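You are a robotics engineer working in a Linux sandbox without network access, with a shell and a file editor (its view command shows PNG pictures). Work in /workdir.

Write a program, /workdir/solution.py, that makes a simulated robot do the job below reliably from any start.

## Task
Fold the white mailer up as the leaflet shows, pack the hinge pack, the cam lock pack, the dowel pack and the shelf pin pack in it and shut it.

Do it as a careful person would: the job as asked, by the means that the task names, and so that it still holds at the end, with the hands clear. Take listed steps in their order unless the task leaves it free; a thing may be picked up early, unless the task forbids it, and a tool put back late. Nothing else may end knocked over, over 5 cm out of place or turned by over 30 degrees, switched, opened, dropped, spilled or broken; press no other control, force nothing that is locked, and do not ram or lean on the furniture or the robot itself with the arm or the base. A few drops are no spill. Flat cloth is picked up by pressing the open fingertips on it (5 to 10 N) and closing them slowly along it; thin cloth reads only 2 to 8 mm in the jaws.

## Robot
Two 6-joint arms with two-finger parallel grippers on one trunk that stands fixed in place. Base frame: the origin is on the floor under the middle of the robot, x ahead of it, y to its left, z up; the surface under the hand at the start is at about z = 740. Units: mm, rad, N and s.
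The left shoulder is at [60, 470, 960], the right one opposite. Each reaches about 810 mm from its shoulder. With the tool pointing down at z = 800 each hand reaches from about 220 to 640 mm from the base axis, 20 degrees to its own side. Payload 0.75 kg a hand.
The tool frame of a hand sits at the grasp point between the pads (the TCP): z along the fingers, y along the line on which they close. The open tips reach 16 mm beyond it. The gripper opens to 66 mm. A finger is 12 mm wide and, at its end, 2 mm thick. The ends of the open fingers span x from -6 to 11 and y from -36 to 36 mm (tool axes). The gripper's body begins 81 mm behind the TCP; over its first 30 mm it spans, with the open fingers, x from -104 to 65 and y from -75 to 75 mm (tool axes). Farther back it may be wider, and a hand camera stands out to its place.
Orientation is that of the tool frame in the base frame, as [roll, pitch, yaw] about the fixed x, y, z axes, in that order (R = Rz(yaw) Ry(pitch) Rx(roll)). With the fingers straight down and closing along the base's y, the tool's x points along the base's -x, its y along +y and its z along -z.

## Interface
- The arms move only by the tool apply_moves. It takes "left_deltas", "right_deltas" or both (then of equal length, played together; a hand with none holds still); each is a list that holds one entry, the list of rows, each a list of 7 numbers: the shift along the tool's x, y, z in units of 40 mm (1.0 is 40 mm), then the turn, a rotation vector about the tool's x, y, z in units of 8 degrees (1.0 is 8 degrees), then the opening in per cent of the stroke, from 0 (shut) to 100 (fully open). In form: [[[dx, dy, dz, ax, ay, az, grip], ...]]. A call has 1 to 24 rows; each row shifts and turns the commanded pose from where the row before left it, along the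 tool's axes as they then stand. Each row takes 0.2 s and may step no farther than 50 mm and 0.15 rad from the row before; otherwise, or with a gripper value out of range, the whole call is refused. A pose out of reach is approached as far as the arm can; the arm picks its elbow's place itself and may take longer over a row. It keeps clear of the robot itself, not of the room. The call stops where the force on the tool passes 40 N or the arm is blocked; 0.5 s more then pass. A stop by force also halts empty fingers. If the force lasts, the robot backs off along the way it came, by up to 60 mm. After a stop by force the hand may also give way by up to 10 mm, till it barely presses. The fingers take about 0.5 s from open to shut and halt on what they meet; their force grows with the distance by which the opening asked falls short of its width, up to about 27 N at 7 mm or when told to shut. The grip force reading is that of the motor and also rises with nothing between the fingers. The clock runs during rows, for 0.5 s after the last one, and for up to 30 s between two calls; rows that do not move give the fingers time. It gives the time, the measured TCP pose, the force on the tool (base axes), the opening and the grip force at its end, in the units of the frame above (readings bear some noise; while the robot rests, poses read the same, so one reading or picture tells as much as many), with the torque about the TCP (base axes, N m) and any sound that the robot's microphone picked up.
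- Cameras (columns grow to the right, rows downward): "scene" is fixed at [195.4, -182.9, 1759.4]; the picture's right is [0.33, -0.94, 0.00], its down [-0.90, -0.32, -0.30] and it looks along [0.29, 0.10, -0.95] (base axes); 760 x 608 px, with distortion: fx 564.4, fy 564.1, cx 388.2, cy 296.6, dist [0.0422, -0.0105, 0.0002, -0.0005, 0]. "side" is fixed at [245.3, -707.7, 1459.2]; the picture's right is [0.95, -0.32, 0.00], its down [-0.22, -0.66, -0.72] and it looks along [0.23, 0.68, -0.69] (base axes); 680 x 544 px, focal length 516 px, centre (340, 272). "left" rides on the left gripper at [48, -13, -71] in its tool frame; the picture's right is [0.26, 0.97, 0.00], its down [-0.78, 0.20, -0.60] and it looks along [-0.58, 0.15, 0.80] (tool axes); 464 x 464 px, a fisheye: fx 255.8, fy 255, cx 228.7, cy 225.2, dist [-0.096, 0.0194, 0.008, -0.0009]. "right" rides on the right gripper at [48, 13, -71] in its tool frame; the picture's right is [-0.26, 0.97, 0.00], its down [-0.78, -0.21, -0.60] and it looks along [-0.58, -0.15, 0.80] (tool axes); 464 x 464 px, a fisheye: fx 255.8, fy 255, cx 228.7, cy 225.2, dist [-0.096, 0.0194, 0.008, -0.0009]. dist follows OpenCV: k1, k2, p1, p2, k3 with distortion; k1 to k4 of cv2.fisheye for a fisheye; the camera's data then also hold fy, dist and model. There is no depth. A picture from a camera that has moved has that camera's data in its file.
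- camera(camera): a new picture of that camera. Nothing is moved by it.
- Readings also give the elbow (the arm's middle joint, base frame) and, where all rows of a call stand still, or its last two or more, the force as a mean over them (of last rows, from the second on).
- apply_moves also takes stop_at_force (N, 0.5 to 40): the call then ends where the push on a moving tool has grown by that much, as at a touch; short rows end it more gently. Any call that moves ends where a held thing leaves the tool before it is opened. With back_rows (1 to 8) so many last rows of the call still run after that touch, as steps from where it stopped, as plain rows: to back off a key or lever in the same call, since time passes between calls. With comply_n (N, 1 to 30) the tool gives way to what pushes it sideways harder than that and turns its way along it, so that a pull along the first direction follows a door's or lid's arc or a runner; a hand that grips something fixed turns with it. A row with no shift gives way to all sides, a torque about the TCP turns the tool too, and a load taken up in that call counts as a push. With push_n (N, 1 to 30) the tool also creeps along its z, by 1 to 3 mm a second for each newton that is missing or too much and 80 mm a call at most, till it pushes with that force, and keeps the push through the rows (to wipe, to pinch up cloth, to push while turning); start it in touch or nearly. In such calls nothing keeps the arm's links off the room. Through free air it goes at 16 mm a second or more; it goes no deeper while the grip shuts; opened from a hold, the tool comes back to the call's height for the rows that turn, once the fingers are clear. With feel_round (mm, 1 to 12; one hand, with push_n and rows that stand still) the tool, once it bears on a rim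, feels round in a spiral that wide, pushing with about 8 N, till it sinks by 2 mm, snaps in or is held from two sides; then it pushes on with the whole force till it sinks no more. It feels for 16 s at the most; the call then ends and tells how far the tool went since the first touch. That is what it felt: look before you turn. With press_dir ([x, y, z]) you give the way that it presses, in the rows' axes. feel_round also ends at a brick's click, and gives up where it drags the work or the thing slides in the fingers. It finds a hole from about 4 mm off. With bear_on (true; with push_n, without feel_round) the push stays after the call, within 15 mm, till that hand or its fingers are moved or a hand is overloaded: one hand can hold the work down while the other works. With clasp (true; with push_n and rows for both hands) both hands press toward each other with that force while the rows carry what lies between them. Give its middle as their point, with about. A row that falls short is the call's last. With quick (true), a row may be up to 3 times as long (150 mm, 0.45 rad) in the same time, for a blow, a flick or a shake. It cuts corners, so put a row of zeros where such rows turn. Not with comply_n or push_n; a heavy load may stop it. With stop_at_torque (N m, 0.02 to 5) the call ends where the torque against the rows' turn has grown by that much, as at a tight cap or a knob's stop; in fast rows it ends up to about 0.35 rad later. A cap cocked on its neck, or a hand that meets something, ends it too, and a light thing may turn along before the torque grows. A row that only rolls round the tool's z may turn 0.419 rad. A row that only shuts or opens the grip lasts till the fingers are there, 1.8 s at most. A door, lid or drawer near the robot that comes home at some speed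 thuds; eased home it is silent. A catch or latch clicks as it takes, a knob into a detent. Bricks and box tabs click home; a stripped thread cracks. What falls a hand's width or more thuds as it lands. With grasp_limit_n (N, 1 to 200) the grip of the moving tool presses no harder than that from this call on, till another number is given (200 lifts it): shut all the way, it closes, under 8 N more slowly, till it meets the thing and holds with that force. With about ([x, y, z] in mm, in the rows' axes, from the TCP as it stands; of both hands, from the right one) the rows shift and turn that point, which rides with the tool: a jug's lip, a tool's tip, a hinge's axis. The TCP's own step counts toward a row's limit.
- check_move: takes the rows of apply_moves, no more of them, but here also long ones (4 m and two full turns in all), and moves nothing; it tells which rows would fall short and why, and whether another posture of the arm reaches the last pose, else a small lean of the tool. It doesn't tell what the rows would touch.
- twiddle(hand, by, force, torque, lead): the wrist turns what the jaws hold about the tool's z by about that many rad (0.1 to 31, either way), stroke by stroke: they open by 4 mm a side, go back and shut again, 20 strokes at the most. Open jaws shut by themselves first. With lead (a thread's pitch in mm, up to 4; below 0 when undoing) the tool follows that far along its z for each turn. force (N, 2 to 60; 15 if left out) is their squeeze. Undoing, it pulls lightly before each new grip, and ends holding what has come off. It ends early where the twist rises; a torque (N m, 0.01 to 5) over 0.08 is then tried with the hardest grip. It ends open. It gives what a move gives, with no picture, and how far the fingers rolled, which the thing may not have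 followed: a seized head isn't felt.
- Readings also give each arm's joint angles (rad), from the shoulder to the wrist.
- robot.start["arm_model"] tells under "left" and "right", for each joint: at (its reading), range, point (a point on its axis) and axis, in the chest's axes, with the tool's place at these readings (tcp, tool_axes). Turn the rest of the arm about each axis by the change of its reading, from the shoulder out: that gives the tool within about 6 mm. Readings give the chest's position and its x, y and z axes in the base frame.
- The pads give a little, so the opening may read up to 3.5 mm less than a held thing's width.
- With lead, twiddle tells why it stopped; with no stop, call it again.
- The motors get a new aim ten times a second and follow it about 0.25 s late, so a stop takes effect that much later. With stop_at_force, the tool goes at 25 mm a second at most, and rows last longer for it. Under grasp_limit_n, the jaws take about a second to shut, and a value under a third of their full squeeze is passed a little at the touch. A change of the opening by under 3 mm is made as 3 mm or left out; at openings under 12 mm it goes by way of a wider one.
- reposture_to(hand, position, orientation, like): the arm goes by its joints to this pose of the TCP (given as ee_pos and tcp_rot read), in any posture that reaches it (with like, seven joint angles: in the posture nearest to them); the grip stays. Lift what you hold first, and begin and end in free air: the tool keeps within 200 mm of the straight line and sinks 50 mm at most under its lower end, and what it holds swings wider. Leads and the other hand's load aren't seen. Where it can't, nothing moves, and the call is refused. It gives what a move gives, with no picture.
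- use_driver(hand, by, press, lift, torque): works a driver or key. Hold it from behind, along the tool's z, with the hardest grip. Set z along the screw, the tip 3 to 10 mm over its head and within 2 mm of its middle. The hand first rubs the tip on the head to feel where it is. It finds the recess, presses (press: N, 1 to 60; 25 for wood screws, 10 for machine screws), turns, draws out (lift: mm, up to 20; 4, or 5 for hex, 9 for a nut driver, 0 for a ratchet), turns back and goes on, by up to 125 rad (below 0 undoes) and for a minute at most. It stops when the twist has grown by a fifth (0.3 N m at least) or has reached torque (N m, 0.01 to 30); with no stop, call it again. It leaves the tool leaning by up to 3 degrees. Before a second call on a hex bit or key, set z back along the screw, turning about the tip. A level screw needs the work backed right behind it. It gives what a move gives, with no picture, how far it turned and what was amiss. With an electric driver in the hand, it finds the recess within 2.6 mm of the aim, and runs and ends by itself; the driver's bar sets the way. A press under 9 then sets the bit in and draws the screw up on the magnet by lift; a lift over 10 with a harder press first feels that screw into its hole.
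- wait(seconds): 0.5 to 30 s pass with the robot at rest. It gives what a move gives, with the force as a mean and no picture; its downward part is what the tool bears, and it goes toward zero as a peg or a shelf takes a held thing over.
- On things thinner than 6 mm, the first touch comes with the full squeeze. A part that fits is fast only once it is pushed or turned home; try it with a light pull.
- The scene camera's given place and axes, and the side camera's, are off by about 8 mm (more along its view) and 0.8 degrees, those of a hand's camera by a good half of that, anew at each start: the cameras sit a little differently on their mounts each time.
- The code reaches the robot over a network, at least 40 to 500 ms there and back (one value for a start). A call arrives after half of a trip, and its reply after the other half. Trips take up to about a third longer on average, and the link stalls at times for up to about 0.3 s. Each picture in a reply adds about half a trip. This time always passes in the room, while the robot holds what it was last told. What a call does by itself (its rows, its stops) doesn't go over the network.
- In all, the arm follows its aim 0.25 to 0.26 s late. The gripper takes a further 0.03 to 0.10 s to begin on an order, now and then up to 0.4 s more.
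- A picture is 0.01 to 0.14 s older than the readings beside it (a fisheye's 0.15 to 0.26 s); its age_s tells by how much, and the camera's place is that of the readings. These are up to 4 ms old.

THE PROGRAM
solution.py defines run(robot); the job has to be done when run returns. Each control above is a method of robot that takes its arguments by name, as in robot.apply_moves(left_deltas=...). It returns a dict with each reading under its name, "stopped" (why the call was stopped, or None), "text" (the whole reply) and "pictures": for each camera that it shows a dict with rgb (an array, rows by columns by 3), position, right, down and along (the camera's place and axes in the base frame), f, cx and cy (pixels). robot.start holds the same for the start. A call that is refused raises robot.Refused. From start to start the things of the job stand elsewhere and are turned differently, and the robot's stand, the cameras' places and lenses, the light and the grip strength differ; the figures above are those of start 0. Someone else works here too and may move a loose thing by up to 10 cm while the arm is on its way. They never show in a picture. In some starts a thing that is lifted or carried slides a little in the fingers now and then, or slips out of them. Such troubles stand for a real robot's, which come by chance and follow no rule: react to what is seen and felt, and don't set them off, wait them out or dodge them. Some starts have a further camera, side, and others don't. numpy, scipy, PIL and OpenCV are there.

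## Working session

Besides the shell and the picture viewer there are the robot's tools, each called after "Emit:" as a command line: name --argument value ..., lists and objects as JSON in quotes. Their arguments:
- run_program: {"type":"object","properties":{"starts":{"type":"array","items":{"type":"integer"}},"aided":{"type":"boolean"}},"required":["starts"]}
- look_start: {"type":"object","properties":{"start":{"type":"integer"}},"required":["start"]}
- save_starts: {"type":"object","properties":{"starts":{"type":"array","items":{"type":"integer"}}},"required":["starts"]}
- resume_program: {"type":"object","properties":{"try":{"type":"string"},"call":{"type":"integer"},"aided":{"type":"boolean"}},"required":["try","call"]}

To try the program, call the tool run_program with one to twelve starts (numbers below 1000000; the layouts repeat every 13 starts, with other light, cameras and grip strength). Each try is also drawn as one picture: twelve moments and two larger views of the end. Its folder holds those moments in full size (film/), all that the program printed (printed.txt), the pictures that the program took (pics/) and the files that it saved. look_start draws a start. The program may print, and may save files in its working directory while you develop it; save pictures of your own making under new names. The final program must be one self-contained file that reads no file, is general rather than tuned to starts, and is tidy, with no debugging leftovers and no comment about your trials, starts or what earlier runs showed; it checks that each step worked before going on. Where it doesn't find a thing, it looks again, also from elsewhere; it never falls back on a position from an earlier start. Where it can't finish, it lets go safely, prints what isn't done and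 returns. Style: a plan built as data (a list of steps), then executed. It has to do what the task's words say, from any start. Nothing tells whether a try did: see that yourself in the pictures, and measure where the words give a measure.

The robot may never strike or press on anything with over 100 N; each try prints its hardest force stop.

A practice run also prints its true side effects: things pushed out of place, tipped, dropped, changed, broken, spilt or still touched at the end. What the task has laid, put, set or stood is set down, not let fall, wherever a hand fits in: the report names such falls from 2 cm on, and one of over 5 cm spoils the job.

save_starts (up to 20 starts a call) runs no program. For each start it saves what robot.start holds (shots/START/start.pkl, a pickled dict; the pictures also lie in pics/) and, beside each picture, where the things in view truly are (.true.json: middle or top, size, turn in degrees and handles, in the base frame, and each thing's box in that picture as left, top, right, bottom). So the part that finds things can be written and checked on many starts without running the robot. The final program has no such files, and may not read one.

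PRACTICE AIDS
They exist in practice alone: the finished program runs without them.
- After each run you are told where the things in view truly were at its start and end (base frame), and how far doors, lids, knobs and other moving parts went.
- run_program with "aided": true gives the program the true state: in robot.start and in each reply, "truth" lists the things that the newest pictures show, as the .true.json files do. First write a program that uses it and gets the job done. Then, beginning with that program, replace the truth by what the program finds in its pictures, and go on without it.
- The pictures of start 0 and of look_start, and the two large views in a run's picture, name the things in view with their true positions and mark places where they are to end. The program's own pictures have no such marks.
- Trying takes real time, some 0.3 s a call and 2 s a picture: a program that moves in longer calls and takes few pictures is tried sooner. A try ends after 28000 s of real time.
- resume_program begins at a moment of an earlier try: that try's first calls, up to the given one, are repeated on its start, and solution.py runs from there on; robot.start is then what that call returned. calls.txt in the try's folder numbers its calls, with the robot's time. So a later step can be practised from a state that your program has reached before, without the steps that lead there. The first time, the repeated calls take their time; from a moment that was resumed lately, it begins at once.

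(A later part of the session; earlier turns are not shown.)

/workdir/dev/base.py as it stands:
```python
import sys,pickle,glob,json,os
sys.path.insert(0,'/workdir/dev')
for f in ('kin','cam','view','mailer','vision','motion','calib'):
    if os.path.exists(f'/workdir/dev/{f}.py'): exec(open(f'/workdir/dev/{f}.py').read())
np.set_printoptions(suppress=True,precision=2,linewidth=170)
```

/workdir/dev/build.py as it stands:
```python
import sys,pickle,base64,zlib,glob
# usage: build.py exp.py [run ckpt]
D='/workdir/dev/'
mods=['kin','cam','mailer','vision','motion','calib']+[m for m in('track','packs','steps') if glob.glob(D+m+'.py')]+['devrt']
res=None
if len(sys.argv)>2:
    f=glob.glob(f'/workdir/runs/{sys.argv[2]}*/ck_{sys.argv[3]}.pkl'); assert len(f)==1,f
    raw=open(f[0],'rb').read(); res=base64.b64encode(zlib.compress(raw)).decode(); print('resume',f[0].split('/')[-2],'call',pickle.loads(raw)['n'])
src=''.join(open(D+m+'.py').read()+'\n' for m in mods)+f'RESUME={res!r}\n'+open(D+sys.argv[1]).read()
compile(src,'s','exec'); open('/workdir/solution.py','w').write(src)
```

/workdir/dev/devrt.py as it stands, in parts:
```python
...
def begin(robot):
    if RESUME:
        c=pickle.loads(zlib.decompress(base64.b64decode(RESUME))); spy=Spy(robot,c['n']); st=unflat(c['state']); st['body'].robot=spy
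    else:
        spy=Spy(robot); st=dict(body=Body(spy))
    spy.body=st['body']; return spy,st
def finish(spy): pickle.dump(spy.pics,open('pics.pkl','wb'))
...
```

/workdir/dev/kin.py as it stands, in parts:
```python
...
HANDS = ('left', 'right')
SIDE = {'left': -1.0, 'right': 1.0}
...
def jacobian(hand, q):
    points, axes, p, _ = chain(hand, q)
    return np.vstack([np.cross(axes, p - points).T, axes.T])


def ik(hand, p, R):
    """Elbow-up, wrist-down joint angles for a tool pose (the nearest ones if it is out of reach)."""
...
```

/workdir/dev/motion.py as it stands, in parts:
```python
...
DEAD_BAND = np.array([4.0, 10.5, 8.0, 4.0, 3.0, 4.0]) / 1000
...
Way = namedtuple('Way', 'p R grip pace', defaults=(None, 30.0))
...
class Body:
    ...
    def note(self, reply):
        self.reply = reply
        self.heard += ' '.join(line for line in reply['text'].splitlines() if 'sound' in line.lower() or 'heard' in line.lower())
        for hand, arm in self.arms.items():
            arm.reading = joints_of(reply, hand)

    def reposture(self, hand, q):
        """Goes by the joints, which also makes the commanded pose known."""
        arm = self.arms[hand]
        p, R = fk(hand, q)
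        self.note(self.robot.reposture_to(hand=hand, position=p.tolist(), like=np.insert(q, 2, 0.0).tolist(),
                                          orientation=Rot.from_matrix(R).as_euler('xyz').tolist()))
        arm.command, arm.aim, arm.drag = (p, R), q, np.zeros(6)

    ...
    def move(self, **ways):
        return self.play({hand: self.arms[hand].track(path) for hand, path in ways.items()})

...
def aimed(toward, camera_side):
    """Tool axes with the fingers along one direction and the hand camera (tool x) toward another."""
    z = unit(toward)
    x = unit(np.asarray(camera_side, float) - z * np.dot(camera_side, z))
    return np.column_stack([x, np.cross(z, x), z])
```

```bash
cd /workdir/dev; cat vision.py exp3.py exp4.py view.py; ls /workdir/start0/pics /workdir/runs/007_start4
```

```text
# ---------------------------------------------------------------- seeing
from scipy.optimize import least_squares

FINGER_EDGES = np.array([(7.8, 0.5, 16.4), (-2.1, 0.05, 15.6), (19, 25.5, -39), (-26.5, 6.9, -52.5)])
POSE_SCALE = np.array([1, 1, 1, 0.005, 0.005, 0.005])


def pixels_at(image, uv):
    flat = uv.reshape(-1, uv.shape[-2], 2).astype(np.float32)
    return cv2.remap(image, flat[..., 0], flat[..., 1], cv2.INTER_LINEAR).reshape(uv.shape[:-1] + image.shape[2:])


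def nudged(pose, x):
    return pose[0] + x[:3], rexp(x[3:6]) @ pose[1]


def card_images(view):
    """How white each pixel is (1 for lit card), and where no part of the robot is in the way."""
    smooth = cv2.GaussianBlur(view.rgb.astype(np.float32), (0, 0), 0.7)
    white = 0.6 * smooth[..., 2] + 0.4 * smooth[..., 1]
    level = np.percentile(white, 97)
    dark = cv2.morphologyEx((smooth.max(2) < 0.36 * level).astype(np.uint8), cv2.MORPH_OPEN, np.ones((7, 7), np.uint8))
    return white / level, 1 - cv2.dilate(dark, np.ones((7, 7), np.uint8)).astype(np.float32)


def find_edges(view, pose, image, clear, points, tangents, inside, reach, contrast=0.05):
    """Searches across each model edge for the steepest fall in the image, seen from inside."""
    uv = view.project(points, pose)
    t = view.project(points + 0.5 * tangents, pose) - uv
    t /= np.linalg.norm(t, axis=1, keepdims=True) + 1e-9
    n = np.column_stack([t[:, 1], -t[:, 0]])
    n *= np.where(np.sum(n * (uv - view.project(inside, pose)), 1) < 0, -1, 1)[:, None]
    s = np.arange(-reach - 1, reach + 1.01, 0.5)
    line = uv[:, None] + n[:, None] * s[None, :, None]
    profile = sum(pixels_at(image, line + k * t[:, None]) for k in (-1, 0, 1)) / 3
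    free = pixels_at(clear, line) > 0.99
    fall = (profile[:, :-2] - profile[:, 2:]) * (free[:, :-2] & free[:, 2:])
    k = np.clip(np.argmax(fall * (1 - 0.3 * (s[1:-1] / (reach + 1)) ** 2), 1), 1, fall.shape[1] - 2)
    a, b, c = (fall[np.arange(len(k)), k + j] for j in (-1, 0, 1))
    offset = s[k + 1] + 0.25 * np.clip((a - c) / np.minimum(a - 2 * b + c, -1e-6), -2, 2)
    found = (b > contrast) & (a > 0) & (c > 0) & (b >= a) & (b >= c) & free[:, len(s) // 2]
    return uv + n * offset[:, None], n, found


def fit_camera(view, pose, image, clear, points, tangents, inside, reaches, leash=None):
    """Moves a camera's pose till known edges lie on the picture's. Gives pose, information, inliers."""
    first = pose
    for reach in reaches:
        target, n, found = find_edges(view, pose, image, clear, points, tangents, inside, reach)
        if found.sum() < 15:
            return pose, np.zeros((6, 6)), 0

        def misfit(x):
            p, R = nudged(pose, x)
            gaps = np.sum((view.project(points[found], (p, R)) - target[found]) * n[found], 1)
            return np.r_[gaps, 0 * x if leash is None else np.r_[p - first[0], rlog(R @ first[1].T)] * leash]

        fit = least_squares(misfit, np.zeros(6), loss='cauchy', f_scale=reach / 4, x_scale=POSE_SCALE)
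        pose = nudged(pose, fit.x)
    return pose, fit.jac[:-6].T @ fit.jac[:-6], int(np.sum(np.abs(fit.fun[:-6]) < 0.7))


def camera_from_blank(view, mailer, search):
    """The true pose of a camera, from its picture of the flat blank. search: degrees to try."""
    white, clear = card_images(view)
    points, normals = outline_samples()
    points, normals = mailer.at(points), mailer.along(normals)
    pose = view.p, view.R
    for step, count in ((2.0, int(search / 2)), (0.7, 2 if search else 0)):
        angles = np.radians(step * np.arange(-count, count + 1))
        pairs = np.stack([points - 3 * step * normals, points + 3 * step * normals])[:, ::2]
        pivot = pose[0] + pose[1] @ [0, -15, 80]
        turns = Rot.from_rotvec(np.stack(np.meshgrid(angles, angles, angles), -1).reshape(-1, 3)).as_matrix()
        poses = [(pivot + turn @ (pose[0] - pivot), turn @ pose[1]) for turn in turns]

        def contrast(candidate):
            uv = view.project(pairs, candidate)
            inner, outer = pixels_at(white, uv)
            return np.sum(np.clip(inner - outer, -0.2, 0.2) * pixels_at(clear, uv).min(0))

        pose = max(poses, key=contrast)
    return fit_camera(view, pose, white, clear, points, np.cross([0, 0, 1.0], normals), points - normals, (10, 7, 4, 3, 2))


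def camera_from_fingers(view, mount, opening):
    """The true pose of a hand camera in its tool frame, from the outline of the open fingers."""
    near, far, back, root = FINGER_EDGES
    points, tangents, inside = [], [], []
    for s in (1, -1):
        flip, shift = np.array([1, s, 1]), np.array([0, opening / 2, 0])
        for a, b, parts in ((near, far, (0.25, 0.5, 0.75)), (near, back, np.linspace(0.06, 0.7, 10)),
                            (far, root, np.linspace(0.06, 0.8, 10))):
            for u in parts:
                points.append((a + u * (b - a) + shift) * flip)
                tangents.append(unit(b - a) * flip)
                inside.append((FINGER_EDGES.mean(0) + shift) * flip)
    grey = cv2.GaussianBlur(view.rgb.astype(np.float32).mean(2), (0, 0), 0.7)
    darkness = -np.minimum(grey / np.percentile(grey, 90), 0.62)
    pose = mount
    for image, reaches in ((darkness, (28, 20, 12, 6)), (-grey / np.percentile(grey, 90), (3, 2))):
        pose, information, count = fit_camera(view, pose, image, np.ones_like(grey), np.array(points), np.array(tangents),
                                              np.array(inside), reaches, 0.15 / np.array([4, 4, 4, 0.006, 0.006, 0.006]))
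    return pose, information, count


def top_view(view, z, x_range, y_range, mm):
    """The picture laid out on a level plane: rows along x, columns along y."""
    x, y = np.meshgrid(np.arange(*x_range, mm), np.arange(*y_range, mm), indexing='ij')
    return np.stack([x, y, np.full(x.shape, z)], -1)


def find_blank(view):
    """Searches a fixed camera's picture for the flat blank. Gives the mailer and the share of its outline seen."""
    white, clear = card_images(view)
    mm = 4.0
    grid = top_view(view, TABLE + CARD, (-200, 1100), (-800, 800), mm)
    white, clear = view.sample(grid, white), view.sample(grid, clear) > 0.99
    points, normals = outline_samples(8.0)
    best = (-np.inf, None)
    xs, ys = np.meshgrid(np.arange(200, 600, mm), np.arange(-300, 300, mm), indexing='ij')
    i0, j0 = np.rint((np.array([200, -300]) - grid[0, 0, :2]) / mm).astype(int)
    for yaw in np.radians(np.arange(-180, 180, 3.0)):
        inner, outer = (np.rint((points + d * normals) @ rz(yaw).T / mm).astype(int) for d in (-7, 7))
        score = np.zeros(xs.shape, np.float32)
        for a, b in zip(inner, outer):
            wa, wb = (np.s_[i0 + c[0]:i0 + c[0] + xs.shape[0], j0 + c[1]:j0 + c[1] + xs.shape[1]] for c in (a, b))
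            score += np.clip(white[wa] - white[wb], -0.15, 0.15) * (clear[wa] & clear[wb])
        k = np.unravel_index(np.argmax(score), score.shape)
        if score[k] > best[0]:
            best = score[k], Mailer(xs[k], ys[k], yaw)
    return best[1], best[0] / (0.15 * len(points))

def run(robot):
    spy,st=begin(robot); b=st['body']
    try:
        M=calibrate(b); print(M.x,M.y,np.degrees(M.yaw)); 
        for h in HANDS: print(h,(b.arms[h].errors/ARM_SPREAD))
        ckpt(spy,'cal',body=b,M=M)
        for h,x in (('left',-60),('right',160)):
            a=b.arms[h]; R=aimed(M.along((-np.sign(x)*0.5,0.2,-1)),M.along((np.sign(x),0,0)))
            y=0 if h=='left' else -90
            W=lambda z,pace=30,dx=0:Way(M.at((x+dx,y,z-CARD/2)),R,0,pace)
            b.move(**{h:[W(100),W(30)]}); rep(spy,b,M,'above',[h])
            b.settle(h); rep(spy,b,M,'settled',[h])
            for z in (15,10,7,5,3,1,-1,-3,-6,-10,-15,-20):
                b.move(**{h:[W(z,5)]}); rep(spy,b,M,'z%d'%z,[h])
            snap(spy,b,'press',h)
            for dx,z in ((0,20),(20,20),(25,20),(20,20),(0,20),(0,10),(10,10),(10,15)):
                b.move(**{h:[W(z,8,dx)]}); rep(spy,b,M,'dx%d z%d'%(dx,z),[h])
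            b.move(**{h:[W(100),parked(h)]})
    finally: finish(spy)
def run(robot):
    spy,st=begin(robot); b=st['body']; M=st['M']; log=[]
    try:
        for tw,cs in (((0.1,0,-1),(-1,0,0)),((0.2,0.5,-1),(0,-1,0)),((0.3,-0.3,-1),(-1,-1,0))):
            P={'left':np.array([350,520,740.]),'right':np.array([330,-400,740.])} if tw[0]==0.2 else {'left':np.array([450,400,740.]),'right':np.array([470,-400,740.])}
            Rs={h:aimed(np.array(tw)*[1,SIDE[h],1],np.array(cs)*[1,SIDE[h],1]) for h in HANDS}
            W=lambda d,pace=30:{h:[Way(P[h]+np.array(x),Rs[h],0,pace) for x in d] for h in HANDS}
            b.move(**W([(0,0,120),(0,0,30)])); b.move(**W([(0,0,8)],6))
            for d in ((0,0,5),(0,0,2),(0,0,0),(0,0,-2),(0,0,-4),(4,0,-4),(0,4,-4),(-4,0,-4),(0,-4,-4),(0,0,-4),(0,0,-2)):
                b.move(**W([d],4))
                for h in HANDS:
                    a=b.arms[h]; log.append((h,a.reading,ik(h,*a.command),b.reply[h+'_ft_force'],b.reply[h+'_torque'],a.tip().p-P[h],d)); print(h[0],d,log[-1][5],log[-1][3],(log[-1][1]-log[-1][2])*1000)
            b.move(**W([(0,0,120)]))
        pickle.dump(log,open('log.pkl','wb'))
        # keep-out of the platform
        a=b.arms['left']; b.move(left=[Way(np.array([330,250,900.]),DOWN,0)])
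        def ok(p,R):
            p0,R0=a.command; p=p-R@TIP; rows=[[*(R0.T@(p+[60,0,60]-p0)/40),*(np.degrees(rlog(R0.T@R))/8),0],[*(R.T@[-60,0,-60]/40),0,0,0,0]]
            t=spy.check_move(left_deltas=[[[float(v) for v in r] for r in rows]])['text']; return t
        for nm,R in (('down',DOWN),('side',rz(-np.pi/2)@DOWN),('back',rz(-2.6)@DOWN)):
            for z in (745,790,830,870):
                print(nm,z,ok(np.array([150,150,z],float),R)[:260])
    finally: finish(spy)
import cv2, numpy as np, pickle, sys
def sheet(ims,cols,path,w=None,labels=None):
    out=[]
    for i,im in enumerate(ims):
        im=np.ascontiguousarray(im[...,::-1])
        if w: im=cv2.resize(im,(w,int(im.shape[0]*w/im.shape[1])),interpolation=cv2.INTER_AREA if w<im.shape[1] else cv2.INTER_CUBIC)
        cv2.putText(im,str(labels[i] if labels else i),(5,18),0,0.55,(0,255,255),2); out.append(im)
    H=max(o.shape[0] for o in out); W=max(o.shape[1] for o in out)
    out=[cv2.copyMakeBorder(o,0,H-o.shape[0],0,W-o.shape[1],0) for o in out]
    while len(out)%cols: out.append(np.zeros_like(out[0]))
    cv2.imwrite(path,np.vstack([np.hstack(out[i:i+cols]) for i in range(0,len(out),cols)]))
/workdir/runs/007_start4:
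calls.txt
film
film.png
log.pkl
pics.pkl
printed.txt
solution.py

/workdir/start0/pics:
000_left.json
000_left.png
000_right.json
000_right.png
000_scene.json
000_scene.png
000_side.json
000_side.png
```

View /workdir/start0/pics/000_side.png

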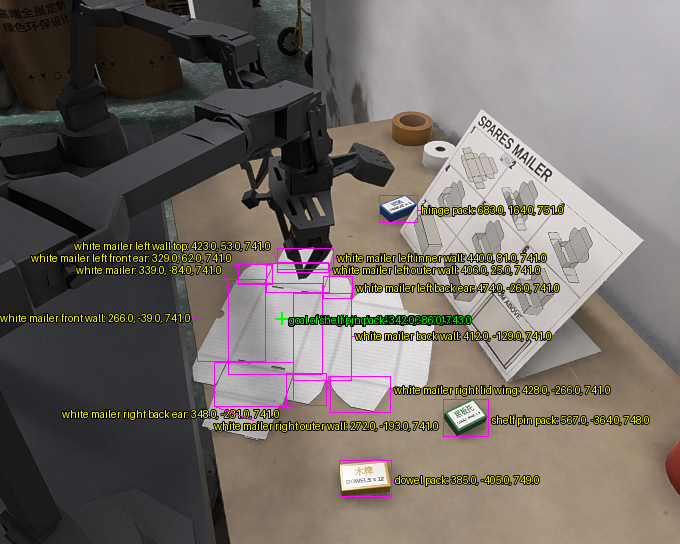

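View /workdir/start0/pics/000_scene.png

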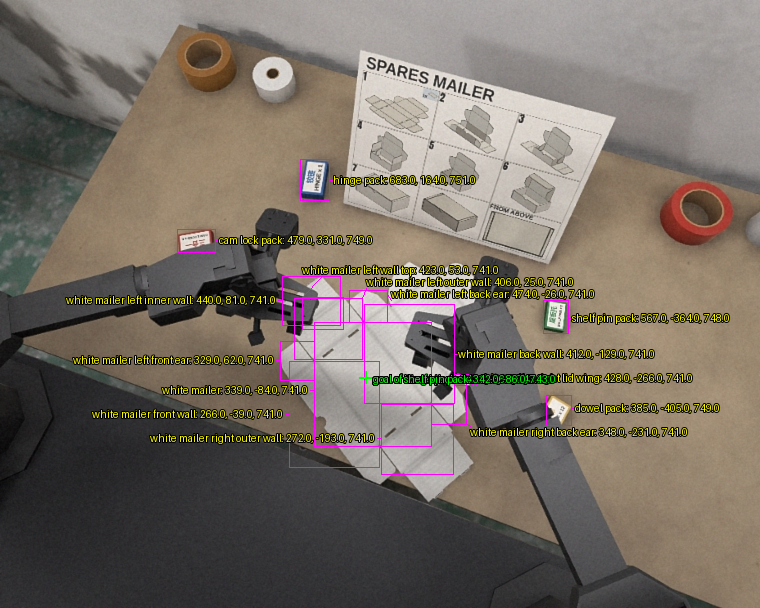

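```bash
cd /workdir; cat > tmp/kp.py <<'E'
exec(open('dev/base.py').read())
L=pickle.load(open('runs/007_start4/log.pkl','rb'))
A=[];B=[]
for h,q,qc,F,T,off,d in L:
    J=jacobian(h,q); w=np.r_[np.array(F)/1000,T]
    tau=J.T@w
    A.append(tau);B.append((q-qc)*1000)
    print(h[0],d,np.round(F,1),np.round(T,2),'tau',tau,'dq',((q-qc)*1000).round(0),off.round(1))
A=np.array(A);B=np.array(B)
for j in range(6):
    k=np.polyfit(B[:,j]/1000,A[:,j],1); print(j,k,np.std(A[:,j]-np.polyval(k,B[:,j]/1000)),np.std(A[:,j]))
E
python3 tmp/kp.py
```

```text
l (0, 0, 5) [-2.4  0.1  7.5] [ 0.01  0.17 -0.09] tau [ 0.22 -2.28 -0.25 -0.03  0.55 -0.09] dq [ 2.  0. -1.  5.  8. -8.] [-6.5 -0.  -0.6]
r (0, 0, 5) [-1.9 -0.2  8.6] [-0.01  0.19  0.04] tau [ 0.09 -2.99 -0.79 -0.02  0.4  -0.04] dq [-1. -1.  1. -5.  7. -1.] [-6.9 -1.2 -0.7]
l (0, 0, 2) [-4.9  0.6 16.6] [ 0.02  0.3  -0.05] tau [ 0.15 -5.19 -0.77 -0.01  1.08 -0.05] dq [ 2. -8. -1.  4. 15. -6.] [-6.3  0.  -0.6]
r (0, 0, 2) [-3.9 -2.4 15.7] [0.   0.3  0.01] tau [-0.69 -5.33 -1.14 -0.19  0.86 -0.01] dq [-1. -7.  2. -4. 13. -1.] [-6.9 -1.2 -1.5]
l (0, 0, 0) [-8.9  2.5 21.5] [ 0.01  0.35 -0.03] tau [-0.32 -6.19  0.2  -0.1   1.92 -0.03] dq [  2. -12.  -0.   4.  18.  -7.] [-6.1 -0.  -0.9]
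r (0, 0, 0) [-6.6 -1.7 20.6] [-0.02  0.41  0.05] tau [-0.18 -6.74 -0.97 -0.1   1.37 -0.06] dq [ -1. -12.   2.  -6.  18.  -1.] [-6.8 -1.4 -1.5]
l (0, 0, -2) [-10.5   2.   23. ] [ 0.01  0.41 -0.04] tau [-0.01 -6.42  0.62 -0.02  2.25 -0.04] dq [  2. -18.   1.   5.  23.  -7.] [-6.1 -0.  -0.9]
r (0, 0, -2) [-8.4 -1.3 22.3] [-0.03  0.43  0.07] tau [ 0.13 -7.07 -0.57 -0.04  1.69 -0.08] dq [ -1. -17.   3.  -6.  23.  -1.] [-6.8 -1.4 -1.5]
l (0, 0, -4) [-11.5   1.6  28. ] [-0.03  0.46 -0.07] tau [ 0.24 -8.15  0.08  0.04  2.41 -0.07] dq [  2. -23.   2.   5.  28.  -7.] [-6.1 -0.  -0.9]
r (0, 0, -4) [-10.5  -2.8  26.4] [-0.03  0.54  0.06] tau [-0.34 -8.2  -0.33 -0.14  2.18 -0.07] dq [ -1. -22.   4.  -6.  26.  -1.] [-6.4 -1.3 -1.5]
l (4, 0, -4) [-0.1  0.1  2.2] [-0.01  0.07  0.02] tau [-0.05 -0.77 -0.31  0.02  0.07  0.02] dq [ 0.  1. -0. -0.  0. -0.] [-6.3  0.6 -0.7]
r (4, 0, -4) [-0.9 -0.7  6.2] [-0.01  0.2  -0.03] tau [-0.25 -2.17 -0.66 -0.04  0.3   0.03] dq [-0. -0. -2. -0.  1. -3.] [-6.5 -1.2 -0.3]
l (0, 4, -4) [-9.2 -1.8 23.5] [-0.05  0.55  0.  ] tau [ 1.32 -6.91 -0.23  0.44  1.94 -0.  ] dq [ 16. -19.  -6.   3.  28.   3.] [-5.1  0.6 -1.3]
r (0, 4, -4) [-19.2  -5.8  21.4] [-0.17  0.52  0.1 ] tau [-0.92 -4.28  4.64 -0.36  4.14 -0.12] dq [-13. -21.  12.  -5.  38. -10.] [-6.1 -1.3 -1.1]
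l (-4, 0, -4) [-2.8  1.7 10.2] [-0.03  0.29 -0.04] tau [-0.43 -3.09 -0.38 -0.12  0.73 -0.04] dq [-3. -1. -3. -3. 11. -2.] [-5.1  0.6 -0.5]
r (-4, 0, -4) [-4.2 -1.2 10.5] [-0.09  0.42 -0.04] tau [-0.23 -3.03  0.1  -0.04  1.06  0.03] dq [ 1. -0. -1. -2. 14. -3.] [-6.7 -1.5 -1.2]
l (0, -4, -4) [-16.9   4.5  22.7] [-0.02  0.27 -0.11] tau [-0.48 -5.08  3.47 -0.18  3.45 -0.11] dq [-10. -24.  18.  -4.  17.  -5.] [-5.   0.6 -0.8]
r (0, -4, -4) [-18.9  -1.2  21.5] [-0.02  0.25 -0.06] tau [ 0.79 -4.84  3.84  0.31  3.54  0.06] dq [ 12. -23.  17.   3.  18.  -1.] [-6.3 -1.1 -1. ]
l (0, 0, -4) [-8.9  0.7 17.3] [0.06 0.31 0.07] tau [ 0.26 -4.66  0.83  0.14  1.85  0.06] dq [  7.  -9.  -1. -10.  23.  11.] [-5.   0.8 -0.8]
r (0, 0, -4) [-17.7  -3.6  21.1] [0.04 0.31 0.09] tau [-0.13 -4.75  3.68 -0.04  3.47 -0.09] dq [ -5. -22.  20.   7.  18. -16.] [-7.  -1.1 -1.9]
l (0, 0, -2) [-4.1  1.1  9. ] [ 0.04  0.26 -0.01] tau [-0.14 -2.39  0.37 -0.05  1.   -0.02] dq [ 7.  2.  1. -9. 15.  9.] [-6.2  0.8 -0.9]
r (0, 0, -2) [-3.1 -0.5  0.6] [-0.03  0.09  0.01] tau [ 0.03  0.47  1.31  0.    0.7  -0.01] dq [-3.  2. 11. -3. -2. -3.] [-0.2 -0.1  0.7]
l (0, 0, 5) [-2.4 -0.9  2.3] [-0.04  0.02  0.  ] tau [ 0.14 -0.11  0.93 -0.16  0.53  0.02] dq [ 9. -7.  6. 13.  1. -3.] [ 2.5 -1.5  4.8]
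r (0, 0, 5) [-2.1  0.3  3.6] [0.02 0.06 0.  ] tau [ 0.21 -0.46  0.66 -0.09  0.45  0.03] dq [  1.  -2.   2.  23.   1. -19.] [ 4.  -1.1  3.9]
l (0, 0, 2) [-3.5 -1.1  5.7] [0.   0.04 0.  ] tau [ 0.14 -0.83  1.07 -0.17  0.86  0.02] dq [ 9. -8.  7. 13.  2. -4.] [ 2.1 -1.9  1.9]
r (0, 0, 2) [-6.6 -1.7  9.8] [-0.05  0.08  0.  ] tau [-0.05 -1.19  2.03 -0.38  0.69  0.02] dq [  1.  -6.   3.  19.   1. -22.] [ 4.  -1.1  1.9]
l (0, 0, 0) [-6.6 -2.  13. ] [0.13 0.12 0.04] tau [ 0.2  -2.25  1.73 -0.26  1.65  0.07] dq [  7. -13.   6.  11.   6.  -3.] [ 3.1 -1.2  1.8]
r (0, 0, 0) [-9.9 -3.4 20.1] [-0.16  0.15 -0.09] tau [-0.39 -3.2   2.45 -0.39  1.2   0.11] dq [ -2. -12.   4.  15.   8. -21.] [ 4.4 -0.7  1.8]
l (0, 0, -2) [-8.8  0.1 20.7] [0.14 0.13 0.05] tau [-0.53 -4.21  1.34 -0.28  2.02  0.08] dq [  6. -18.   7.  11.  13.  -2.] [ 3.3 -1.6  1.6]
r (0, 0, -2) [-13.1  -7.4  26.9] [-0.19  0.27 -0.06] tau [-1.25 -4.3   3.16 -0.6   1.13  0.13] dq [ -4. -19.   5.   7.  12. -15.] [ 4.8 -0.8  1.6]
l (0, 0, -4) [-11.8  -0.6  26.6] [0.21 0.2  0.05] tau [-0.48 -5.24  2.11 -0.43  2.74  0.1 ] dq [  4. -23.   8.   9.  19.  -1.] [ 3.3 -1.8  1.4]
r (0, 0, -4) [-16.1  -6.6  33.5] [-0.23  0.19  0.01] tau [-0.79 -5.51  3.79 -0.77  1.87  0.03] dq [ -6. -28.   6.  -3.  13. -11.] [ 5.4 -1.3  1.7]
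l (4, 0, -4) [-2.8 -0.4  3.7] [ 0.18 -0.03  0.01] tau [-0.04 -0.62  0.7  -0.23  0.36 -0.04] dq [ 0.  0.  1. -1. -0.  2.] [ 1.8 -1.9  1.8]
r (4, 0, -4) [0.8 0.7 0.4] [ 0.01 -0.07  0.06] tau [ 0.2  -0.32 -0.45  0.03  0.14 -0.08] dq [ 1.  1. -0.  4. -2. -3.] [ 8.1 -1.   2.8]
l (0, 4, -4) [-6.4 -5.1 22.4] [-0.08  0.01  0.01] tau [ 1.15 -4.56  1.43  0.24  3.15  0.03] dq [ 12. -23.  12.  23.  22.  -6.] [ 2.3 -1.9  1.4]
r (0, 4, -4) [-1.4 -8.1 29.2] [-0.09  0.06  0.06] tau [-2.06 -7.56 -2.82  0.41  0.84 -0.05] dq [-26. -30.  -6.  25.   9.  -9.] [ 7.1 -1.   2. ]
l (-4, 0, -4) [ 1.7 -0.3 11.7] [-0.09  0.05 -0.05] tau [ 0.22 -3.43 -1.72  0.61  0.98 -0.  ] dq [  5.  -4. -10.  10.   9.   3.] [ 1.7 -1.8  1.4]
r (-4, 0, -4) [ 9.6 -1.   4.6] [ 0.05 -0.12 -0.01] tau [-0.87 -3.3  -5.12  0.94 -0.05 -0.03] dq [  1.  -8. -13.  35.  -4. -11.] [ 6.4 -1.6  2.1]
l (0, -4, -4) [-12.4   1.1  28.3] [ 0.27  0.15 -0.02] tau [-0.93 -5.85  1.7  -0.54  2.52 -0.  ] dq [-13. -25.   7.   2.  14. -14.] [ 3.  -1.6  1.7]
r (0, -4, -4) [-2.7  1.5 20.1] [-0.03 -0.09 -0.08] tau [ 0.49 -4.8  -0.88  0.3   1.93  0.03] dq [  6. -25.   6.  33.  10. -17.] [ 6.3 -1.2  1.9]
l (0, 0, -4) [-8.1 -2.6 25.5] [0.17 0.   0.08] tau [ 0.26 -5.51  1.08  0.09  2.79  0.04] dq [  4. -23.   7.   6.  16.  -5.] [ 2.2 -1.8  1.3]
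r (0, 0, -4) [-2.1 -4.8 23.4] [0.05 0.01 0.1 ] tau [-1.08 -5.84 -1.74  0.23  1.16 -0.07] dq [-16. -22.  -5.  19.  15. -16.] [ 7.1 -1.3  1.9]
l (0, 0, -2) [-3.  -0.3  9.9] [-0.07  0.06  0.  ] tau [-0.07 -2.12  0.32  0.04  1.1   0.04] dq [  4.   3.   0.  12.  12. -13.] [ 2.4 -1.6  1.9]
r (0, 0, -2) [ 5.6  0.  -1.7] [-0.05  0.29  0.13] tau [-0.22 -0.4  -2.14  0.3  -0.33 -0.  ] dq [ -9.  -2.  -9.  25.   1. -10.] [ 5.6 -1.3  2.1]
l (0, 0, 5) [-3.8  0.9  3.1] [0.05 0.06 0.04] tau [-0.12 -0.33  1.18  0.18  0.72  0.01] dq [-0.  5.  0. -7. 14. -3.] [-2.8  3.3  0.1]
r (0, 0, 5) [-6.5 -1.7  7.7] [0.06 0.01 0.04] tau [-0.14 -1.75  1.34  0.14  1.08 -0.02] dq [-4. -2. 12. 13. 16. -9.] [-8.8 -4.  -0.7]
l (0, 0, 2) [-7.5  0.6  8.3] [ 0.03  0.1  -0.01] tau [ 0.3  -1.63  1.69  0.29  1.17 -0.05] dq [  1.  -2.   5. -11.  16.   5.] [-1.5  3.  -0.2]
r (0, 0, 2) [-11.9  -3.8  14. ] [0.   0.04 0.08] tau [-0.51 -3.06  2.64  0.17  2.18 -0.08] dq [ -2.  -9.  15.  19.  23. -15.] [-8.6 -3.5 -1. ]
l (0, 0, 0) [-12.6   2.2  16.6] [-0.03  0.08 -0.04] tau [ 0.07 -3.8   2.42  0.32  2.13 -0.05] dq [ 1. -6.  6. -8. 20.  1.] [-0.8  3.  -0.4]
r (0, 0, 0) [-13.1  -1.9  17.6] [-0.11  0.26 -0.1 ] tau [ 0.17 -4.22  2.32  0.36  2.29 -0.01] dq [ -1. -12.  16.   8.  23.   1.] [-6.2 -3.2 -0.7]
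l (0, 0, -2) [-15.2   1.5  20.6] [-0.06  0.08 -0.04] tau [ 0.51 -4.91  2.62  0.44  2.37 -0.05] dq [  1. -11.   6.  -6.  25.   4.] [-0.9  3.6 -0.6]
r (0, 0, -2) [-13.4  -1.9  20.3] [-0.15  0.28 -0.05] tau [ 0.24 -5.23  1.92  0.22  2.39 -0.07] dq [ -1. -18.  17.   8.  27.  -1.] [-5.7 -3.5 -0.5]
l (0, 0, -4) [-18.4   1.1  26.2] [-0.12  0.14 -0.02] tau [ 0.88 -6.48  2.82  0.56  2.77 -0.03] dq [  3. -16.   7.  -6.  29.   4.] [-0.4  3.2 -0.3]
r (0, 0, -4) [-17.1  -1.8  26. ] [-0.18  0.25 -0.06] tau [ 0.56 -6.86  2.24  0.29  2.88 -0.07] dq [  1. -22.  17.   9.  31.  -1.] [-5.6 -3.1 -0.7]
l (4, 0, -4) [-22.1   2.5  27.9] [-0.12  0.06 -0.07] tau [ 0.63 -6.36  4.2   0.71  3.41 -0.05] dq [ 12. -21.  21. -18.  23.  24.] [-1.4  3.6 -1. ]
r (4, 0, -4) [-22.3  -2.2  27.6] [0.04 0.09 0.  ] tau [ 0.87 -6.68  3.88  0.67  3.31 -0.01] dq [ 11. -27.  30.   6.  24.  10.] [-6.4 -3.4 -1.4]
l (0, 4, -4) [-6.7 -2.4 13.1] [0.08 0.15 0.04] tau [ 1.36 -3.79  0.07  0.18  0.8  -0.03] dq [ 18.   6. -11.  -1.  33.   4.] [-1.5  3.4 -0.7]
r (0, 4, -4) [-7.  -0.8 14. ] [-0.18  0.15 -0.07] tau [ 0.16 -4.07  0.35 -0.03  1.4  -0.03] dq [-5. -2.  4.  7. 30.  0.] [-6.8 -3.1 -0.7]
l (-4, 0, -4) [-1.  -0.4  9.6] [0.09 0.06 0.02] tau [ 0.2  -3.45 -1.36 -0.31  0.42 -0.03] dq [ -2.   6. -11. -21.  15.  14.] [-1.7  2.8 -0.4]
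r (-4, 0, -4) [-2.9 -0.1 12. ] [-0.12  0.08 -0.03] tau [ 0.16 -4.18 -1.11 -0.27  0.67 -0.03] dq [ 3. -1. -0.  4. 20. -4.] [-6.8 -3.7 -0.4]
l (0, -4, -4) [-14.7   3.9  22.9] [-0.04 -0.04  0.01] tau [-0.5  -5.8   2.28  0.2   2.8   0.03] dq [ -8. -17.  13. -26.  24.  25.] [-1.3  3.7 -0.6]
r (0, -4, -4) [-17.1  -1.1  25.4] [-0.03  0.11 -0.11] tau [ 0.8  -6.84  2.07  0.43  2.51  0.06] dq [ 16. -25.  24.  -8.  18.  20.] [-5.8 -3.2 -0.9]
l (0, 0, -4) [-7.  -1.5 12.4] [0.1  0.11 0.05] tau [ 1.02 -3.43  0.43  0.19  0.97 -0.02] dq [ 8.  5. -7. -7. 29.  9.] [-1.1  3.5 -0.6]
r (0, 0, -4) [-15.2  -2.6  23.8] [-0.03  0.09  0.13] tau [ 0.27 -6.44  1.87  0.07  2.5  -0.15] dq [ -1. -23.  22.  -1.  20.   4.] [-6.6 -3.8 -1.3]
l (0, 0, -2) [-2.   0.   5.8] [ 0.05 -0.03  0.02] tau [ 0.12 -1.87 -0.28 -0.08  0.4   0.01] dq [  6.   7.  -3. -22.   9.  14.] [-1.4  3.1 -0.7]
r (0, 0, -2) [-10.   -1.   11.5] [ 0.06  0.07 -0.04] tau [ 0.34 -2.63  1.93  0.4   1.46  0.03] dq [-1.  3. 15.  0. 23. 16.] [-6.8 -4.2 -0.9]
0 [65.13 -0.05] 0.3533494458477888 0.5966914231049195
1 [156.08  -2.34] 1.4312467728837663 2.1891372884931672
2 [157.92   0.12] 1.1328843843054226 1.8165404919263235
3 [2.81 0.04] 0.3178191914239797 0.31961486513347187
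4 [72.79  0.46] 0.7656213431029141 1.0390090894230017
5 [-0.01 -0.01] 0.05572068399642423 0.05572078597375385
```

```bash
cd /workdir; cat runs/005_start4/printed.txt | cut -c1-220; cat dev/mot0.py; python3 -c "
import json
for t in json.load(open('shots/4/pics/000_scene.true.json')) if False else []: pass
"; ls shots/4 shots/4/pics 2>/dev/null
```

```text
calibration [0.1 0.1 1.6 1.  2.5 1.  0.7 1.3 2.5 1.7 2.1 2.  1.9 1.4 0.8 1.9 0.8 0.6 0.8 0.9]
329.47188485554045 42.74096567840694 -86.29306861370351
left [ 0.2 -0.   0.1 -0.  -0.3  0.5 -0.3  0.2 -0.1 -0.5  0.2 -0.  -1.9 -0.   1.  -1.5  0.5 -0.7]
right [-0.5  0.4  0.1  0.2  0.3 -0.   0.1  0.2 -0.2  0.3 -1.7 -0.  -0.6  0.4 -0.2 -1.3 -0.6  1.1]
CKPT cal 34
35 above | l [-65.1  -4.2  20. ] e[ -5.1  -4.2 -10. ] F[0.4 1.1 2.1] o0  M[330.0, 42.0, 741.0] -86.0 t0 
38 settled | l [-60.2   0.7  29.3] e[-0.2  0.7 -0.7] F[ 0.6  1.  -1.9] o0  M[330.0, 42.0, 741.0] -86.0 t0 
39 z15 | l [-60.3   0.8  14.4] e[-0.3  0.8 -0.6] F[-2.9 -0.5  2.6] o0  M[330.0, 42.0, 741.0] -86.0 t0 
40 z10 | l [-60.9   0.7   9.2] e[-0.9  0.7 -0.8] F[-2.6 -1.2  3. ] o0  M[330.0, 42.0, 741.0] -86.0 t0 
41 z7 | l [-60.5   0.9   6.7] e[-0.5  0.9 -0.3] F[-3.1 -1.6  2.7] o0  M[330.0, 42.0, 741.0] -86.0 t0 
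42 z5 | l [-60.6   1.1   4.7] e[-0.6  1.1 -0.3] F[-3.2 -1.2  4.4] o0  M[330.0, 42.0, 741.0] -86.0 t0 
43 z3 | l [-59.1   2.2   4.7] e[0.9 2.2 1.7] F[-4.  -2.9  7.6] o0  M[331.0, 41.0, 741.0] -86.0 t0 
44 z1 | l [-58.5   2.4   4.3] e[1.5 2.4 3.3] F[-4.9 -4.  11.4] o0  M[332.0, 40.0, 741.0] -86.0 t0 
45 z-1 | l [-57.3   3.5   4.5] e[2.7 3.5 5.5] F[-5.5 -4.5 11.8] o0  M[332.0, 39.0, 741.0] -86.0 t0 
46 z-3 | l [-55.8   4.6   4.5] e[4.2 4.6 7.5] F[-6.9 -4.1 14.9] o0  M[333.0, 38.0, 742.0] -86.0 t0 
47 z-6 | l [-55.3   4.6   4.1] e[ 4.7  4.6 10.1] F[-7.9 -5.6 17.3] o0  M[334.0, 37.0, 741.0] -86.0 t0 
48 z-10 | l [-52.   7.   4.] e[ 8.  7. 14.] F[-8.4 -5.1 19.7] o0  M[337.0, 34.0, 741.0] -86.0 t0 
49 z-15 | l [-49.8   7.7   4.3] e[10.2  7.7 19.3] F[-12.3  -7.4  27.1] o0  M[338.0, 32.0, 741.0] -86.0 t0 row=1
50 z-20 | l [-47.8   9.2   3.7] e[12.2  9.2 23.7] F[-15.7  -9.5  31.7] o0  M[339.0, 30.0, 741.0] -86.0 t0 row=1
52 dx0 z20 | l [-60.   -0.2  18.1] e[-0.  -0.2 -1.9] F[ 2.5  2.  -3.5] o0  M[334.0, 37.0, 741.0] -86.0 t0 
53 dx20 z20 | l [-39.4  -1.3  18.9] e[ 0.6 -1.3 -1.1] F[-3.2 -2.7  2. ] o0  M[334.0, 37.0, 741.0] -86.0 t0 
54 dx25 z20 | l [-35.3  -0.4  18.5] e[-0.3 -0.4 -1.5] F[-4.6 -2.7  0.8] o0  M[334.0, 37.0, 741.0] -86.0 t0 
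55 dx20 z20 | l [-40.8  -1.5  17.2] e[-0.8 -1.5 -2.8] F[ 3.9  2.  -3. ] o0  M[334.0, 37.0, 741.0] -86.0 t0 
56 dx0 z20 | l [-59.7  -0.4  18.8] e[ 0.3 -0.4 -1.2] F[ 4.1  1.4 -2.2] o0  M[334.0, 37.0, 741.0] -86.0 t0 
57 dx0 z10 | l [-61.5  -1.    8.1] e[-1.5 -1.  -1.9] F[-1.3 -2.1  1.9] o0  M[334.0, 37.0, 741.0] -86.0 t0 
58 dx10 z10 | l [-49.1  -1.2   9.1] e[ 0.9 -1.2 -0.9] F[-4.  -2.6  2.3] o0  M[334.0, 37.0, 741.0] -86.0 t0 
59 dx10 z15 | l [-48.1  -0.2  13.4] e[ 1.9 -0.2 -1.6] F[ 1.7  1.7 -3.1] o0  M[334.0, 37.0, 741.0] -86.0 t0 
61 above | r [164.3 -94.9  45.1] e[ 4.3 -4.9 15.1] F[-0.8  0.5  1. ] o0  M[334.0, 37.0, 741.0] -86.0 t0 
64 settled | r [170.3 -86.6  35.7] e[10.3  3.4  5.7] F[ 3.8 -1.8  2.3] o0  M[334.0, 37.0, 741.0] -86.0 t0 
65 z15 | r [170.1 -88.5  30.5] e[10.1  1.5 15.5] F[ 1.2 -0.7  2.3] o0  M[334.0, 37.0, 741.0] -86.0 t0 
66 z10 | r [169.3 -87.9  31. ] e[ 9.3  2.1 21. ] F[ 1.4 -1.2  2.8] o0  M[334.0, 37.0, 741.0] -86.0 t0 
67 z7 | r [168.8 -88.6  31. ] e[ 8.8  1.4 24. ] F[ 1.1 -0.7  1.9] o0  M[334.0, 37.0, 741.0] -86.0 t0 
68 z5 | r [168.8 -88.6  31. ] e[ 8.8  1.4 26. ] F[ 2.4 -0.8  1.8] o0  M[334.0, 37.0, 741.0] -86.0 t0 
69 z3 | r [168.8 -88.6  31. ] e[ 8.8  1.4 28. ] F[1.4 0.1 1.7] o0  M[334.0, 37.0, 741.0] -86.0 t0 
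70 z1 | r [168.8 -88.6  31. ] e[ 8.8  1.4 30. ] F[ 2.7 -0.8  3. ] o0  M[334.0, 37.0, 741.0] -86.0 t0 
71 z-1 | r [168.8 -88.6  31. ] e[ 8.8  1.4 32. ] F[ 1.6 -1.   2.5] o0  M[334.0, 37.0, 741.0] -86.0 t0 
72 z-3 | r [168.1 -88.1  31.5] e[ 8.1  1.9 34.5] F[ 2.  -0.2  1.8] o0  M[334.0, 37.0, 741.0] -86.0 t0 
73 z-6 | r [168.1 -88.1  31.5] e[ 8.1  1.9 37.5] F[ 1.2 -1.   2.6] o0  M[334.0, 37.0, 741.0] -86.0 t0 
74 z-10 | r [168.1 -88.1  31.5] e[ 8.1  1.9 41.5] F[ 0.7 -0.6  1.2] o0  M[334.0, 37.0, 741.0] -86.0 t0 
75 z-15 | r [168.1 -88.1  31.5] e[ 8.1  1.9 46.5] F[1.3 0.  2. ] o0  M[334.0, 37.0, 741.0] -86.0 t0 
76 z-20 | r [168.4 -88.3  30.7] e[ 8.4  1.7 50.7] F[ 1.2 -0.5  2.1] o0  M[334.0, 37.0, 741.0] -86.0 t0 
78 dx0 z20 | r [174.1 -84.5  71. ] e[14.1  5.5 51. ] F[-1.3  1.2 -3.7] o0  M[334.0, 37.0, 741.0] -86.0 t0 
79 dx20 z20 | r [188.2 -84.9  74.4] e[ 8.2  5.1 54.4] F[-4.2  1.9 -2. ] o0  M[334.0, 37.0, 741.0] -86.0 t0 
80 dx25 z20 | r [192.9 -85.1  74.7] e[ 7.9  4.9 54.7] F[-5.1  1.8 -2.3] o0  M[334.0, 37.0, 741.0] -86.0 t0 
81 dx20 z20 | r [191.  -85.1  71.6] e[11.   4.9 51.6] F[ 3.6 -0.9  0. ] o0  M[334.0, 37.0, 741.0] -86.0 t0 
82 dx0 z20 | r [169.8 -83.7  72.6] e[ 9.8  6.3 52.6] F[ 2.9 -2.4  1. ] o0  M[334.0, 37.0, 741.0] -86.0 t0 
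83 dx0 z10 | r [168.9 -85.4  63.1] e[ 8.9  4.6 53.1] F[ 2.3 -1.9  1.9] o0  M[334.0, 37.0, 741.0] -86.0 t0 
84 dx10 z10 | r [179.7 -86.1  63. ] e[ 9.7  3.9 53. ] F[-3.7  1.5 -1.8] o0  M[334.0, 37.0, 741.0] -86.0 t0 
85 dx10 z15 | r [182.2 -83.3  68.1] e[12.2  6.7 53.1] F[-3.3  1.6 -3.6] o0  M[334.0, 37.0, 741.0] -86.0 t0 
import pickle, time
DOWN = np.diag([-1.0, 1.0, -1.0])
class Bot:
    def __init__(s, robot):
        s.robot=robot; s.last=robot.start; s.log=[]; s.pics=[]
        s.cmd={h:pose_of(s.last,h) for h in HANDS}; s.grip={h:100 for h in HANDS}
    def go(s, step=25, turn=0.12, minrows=2, opts={}, **tg):
        n=minrows
        for h,t in tg.items():
            p0,R0=s.cmd[h]
            n=max(n,int(np.ceil(np.linalg.norm(t[0]-p0)/step)),int(np.ceil(np.linalg.norm(rlog(R0.T@t[1]))/turn)))
        rows={}
        for h,t in tg.items():
            p0,R0=s.cmd[h]; rv=rlog(R0.T@t[1])/n; Rc=R0; out=[]
            if len(t)>2: s.grip[h]=t[2]
            for i in range(n):
                out.append([float(v) for v in (*(Rc.T@(t[0]-p0)/n/40),*(np.degrees(rv)/8),s.grip[h])]); Rc=Rc@rexp(rv)
            rows[h]=out; s.cmd[h]=(np.array(t[0],float),t[1])
        for i in range(0,n,24):
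            s.last=s.robot.apply_moves(**{h+'_deltas':[r[i:i+24]] for h,r in rows.items()},**opts)
            if s.last['stopped']: print('STOP',s.last['stopped']); break
        s.log.append(dict(cmd=dict(s.cmd),moved=list(tg),r={k:v for k,v in s.last.items() if k not in('truth','pictures')}))
        return s.last
    def cam(s,c):
        r=s.robot.camera(camera=c); p=r['pictures'][c]
        s.pics.append(dict(cam=c,pic=p,r={k:v for k,v in s.last.items() if k not in('truth','pictures')},truth=r.get('truth'),cmd=dict(s.cmd)))
        return r
    def save(s):
        pickle.dump(dict(log=s.log,pics=s.pics),open('data.pkl','wb'))
def reachable(h,p,R,m=0.03):
    q=ik(h,p,R); return np.linalg.norm(fk(h,q)[0]-p)<0.5 and np.all(q>Q_LOW+m) and np.all(q<Q_HIGH-m)
shots/4:
pics
start.pkl

shots/4/pics:
000_left.json
000_left.png
000_left.true.json
000_right.json
000_right.png
000_right.true.json
000_scene.json
000_scene.png
000_scene.true.json
000_side.json
000_side.png
000_side.true.json
```

```bash
cd /workdir/dev; cat > exp5.py <<'E'
def run(robot):
    spy,st=begin(robot); b=st['body']; M=st['M']; log=[]
    def show(tag,hands=HANDS):
        s=''
        for h in hands:
            a=b.arms[h]; qc=ik(h,*a.command); J=jacobian(h,a.reading); tau=J.T@np.r_[np.array(b.reply[h+'_ft_force'])/1000,b.reply[h+'_torque']]
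            log.append((tag,h,b.reply['time'],a.reading,qc,tau))
            s+=' | %s tau%s'%(((a.reading-qc)*1000).round(0).astype(int),tau[[0,1,2,4]].round(1))
        print('%s t%.1f'%(tag,b.reply['time']),s)
    def wait(t): b.note(spy.wait(seconds=t)); show(' w%.1f'%t)
    DEAD_BAND[:]=0
    try:
        for i,(p,tw,cs) in enumerate((((450,400,790),(0.1,0,-1),(-1,0,0)),((340,130,800),(0,-0.5,-1),(0,1,0)),((300,250,800),(0.3,0.3,-1),(-1,0,0)))):
            W=lambda d,pace=30:{h:[Way((np.array(p)+x)*[1,-SIDE[h],1],aimed(np.array(tw)*[1,-SIDE[h],1],np.array(cs)*[1,-SIDE[h],1]),0,pace) for x in np.array(d)] for h in HANDS}
            b.move(**W([(0,0,100),(0,0,0)])); show('arrive')
            for t in (0.5,1,4): wait(t)
            b.move(**W([(0,0,30)],10)); show('up30'); wait(1); wait(3)
            b.move(**W([(0,0,0)],10)); show('down30'); wait(1); wait(3)
            for h in HANDS: b.reposture(h,b.arms[h].aim)
            show('repost'); wait(3)
            b.move(**W([(0,0,30)],10)); show('up30')
            b.move(**W([(0,0,0)],10)); show('down30')
        pickle.dump(log,open('log.pkl','wb'))
    finally: finish(spy)
E
python3 build.py exp5.py 005 cal
```

```text
resume 005_start4 call 34
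```

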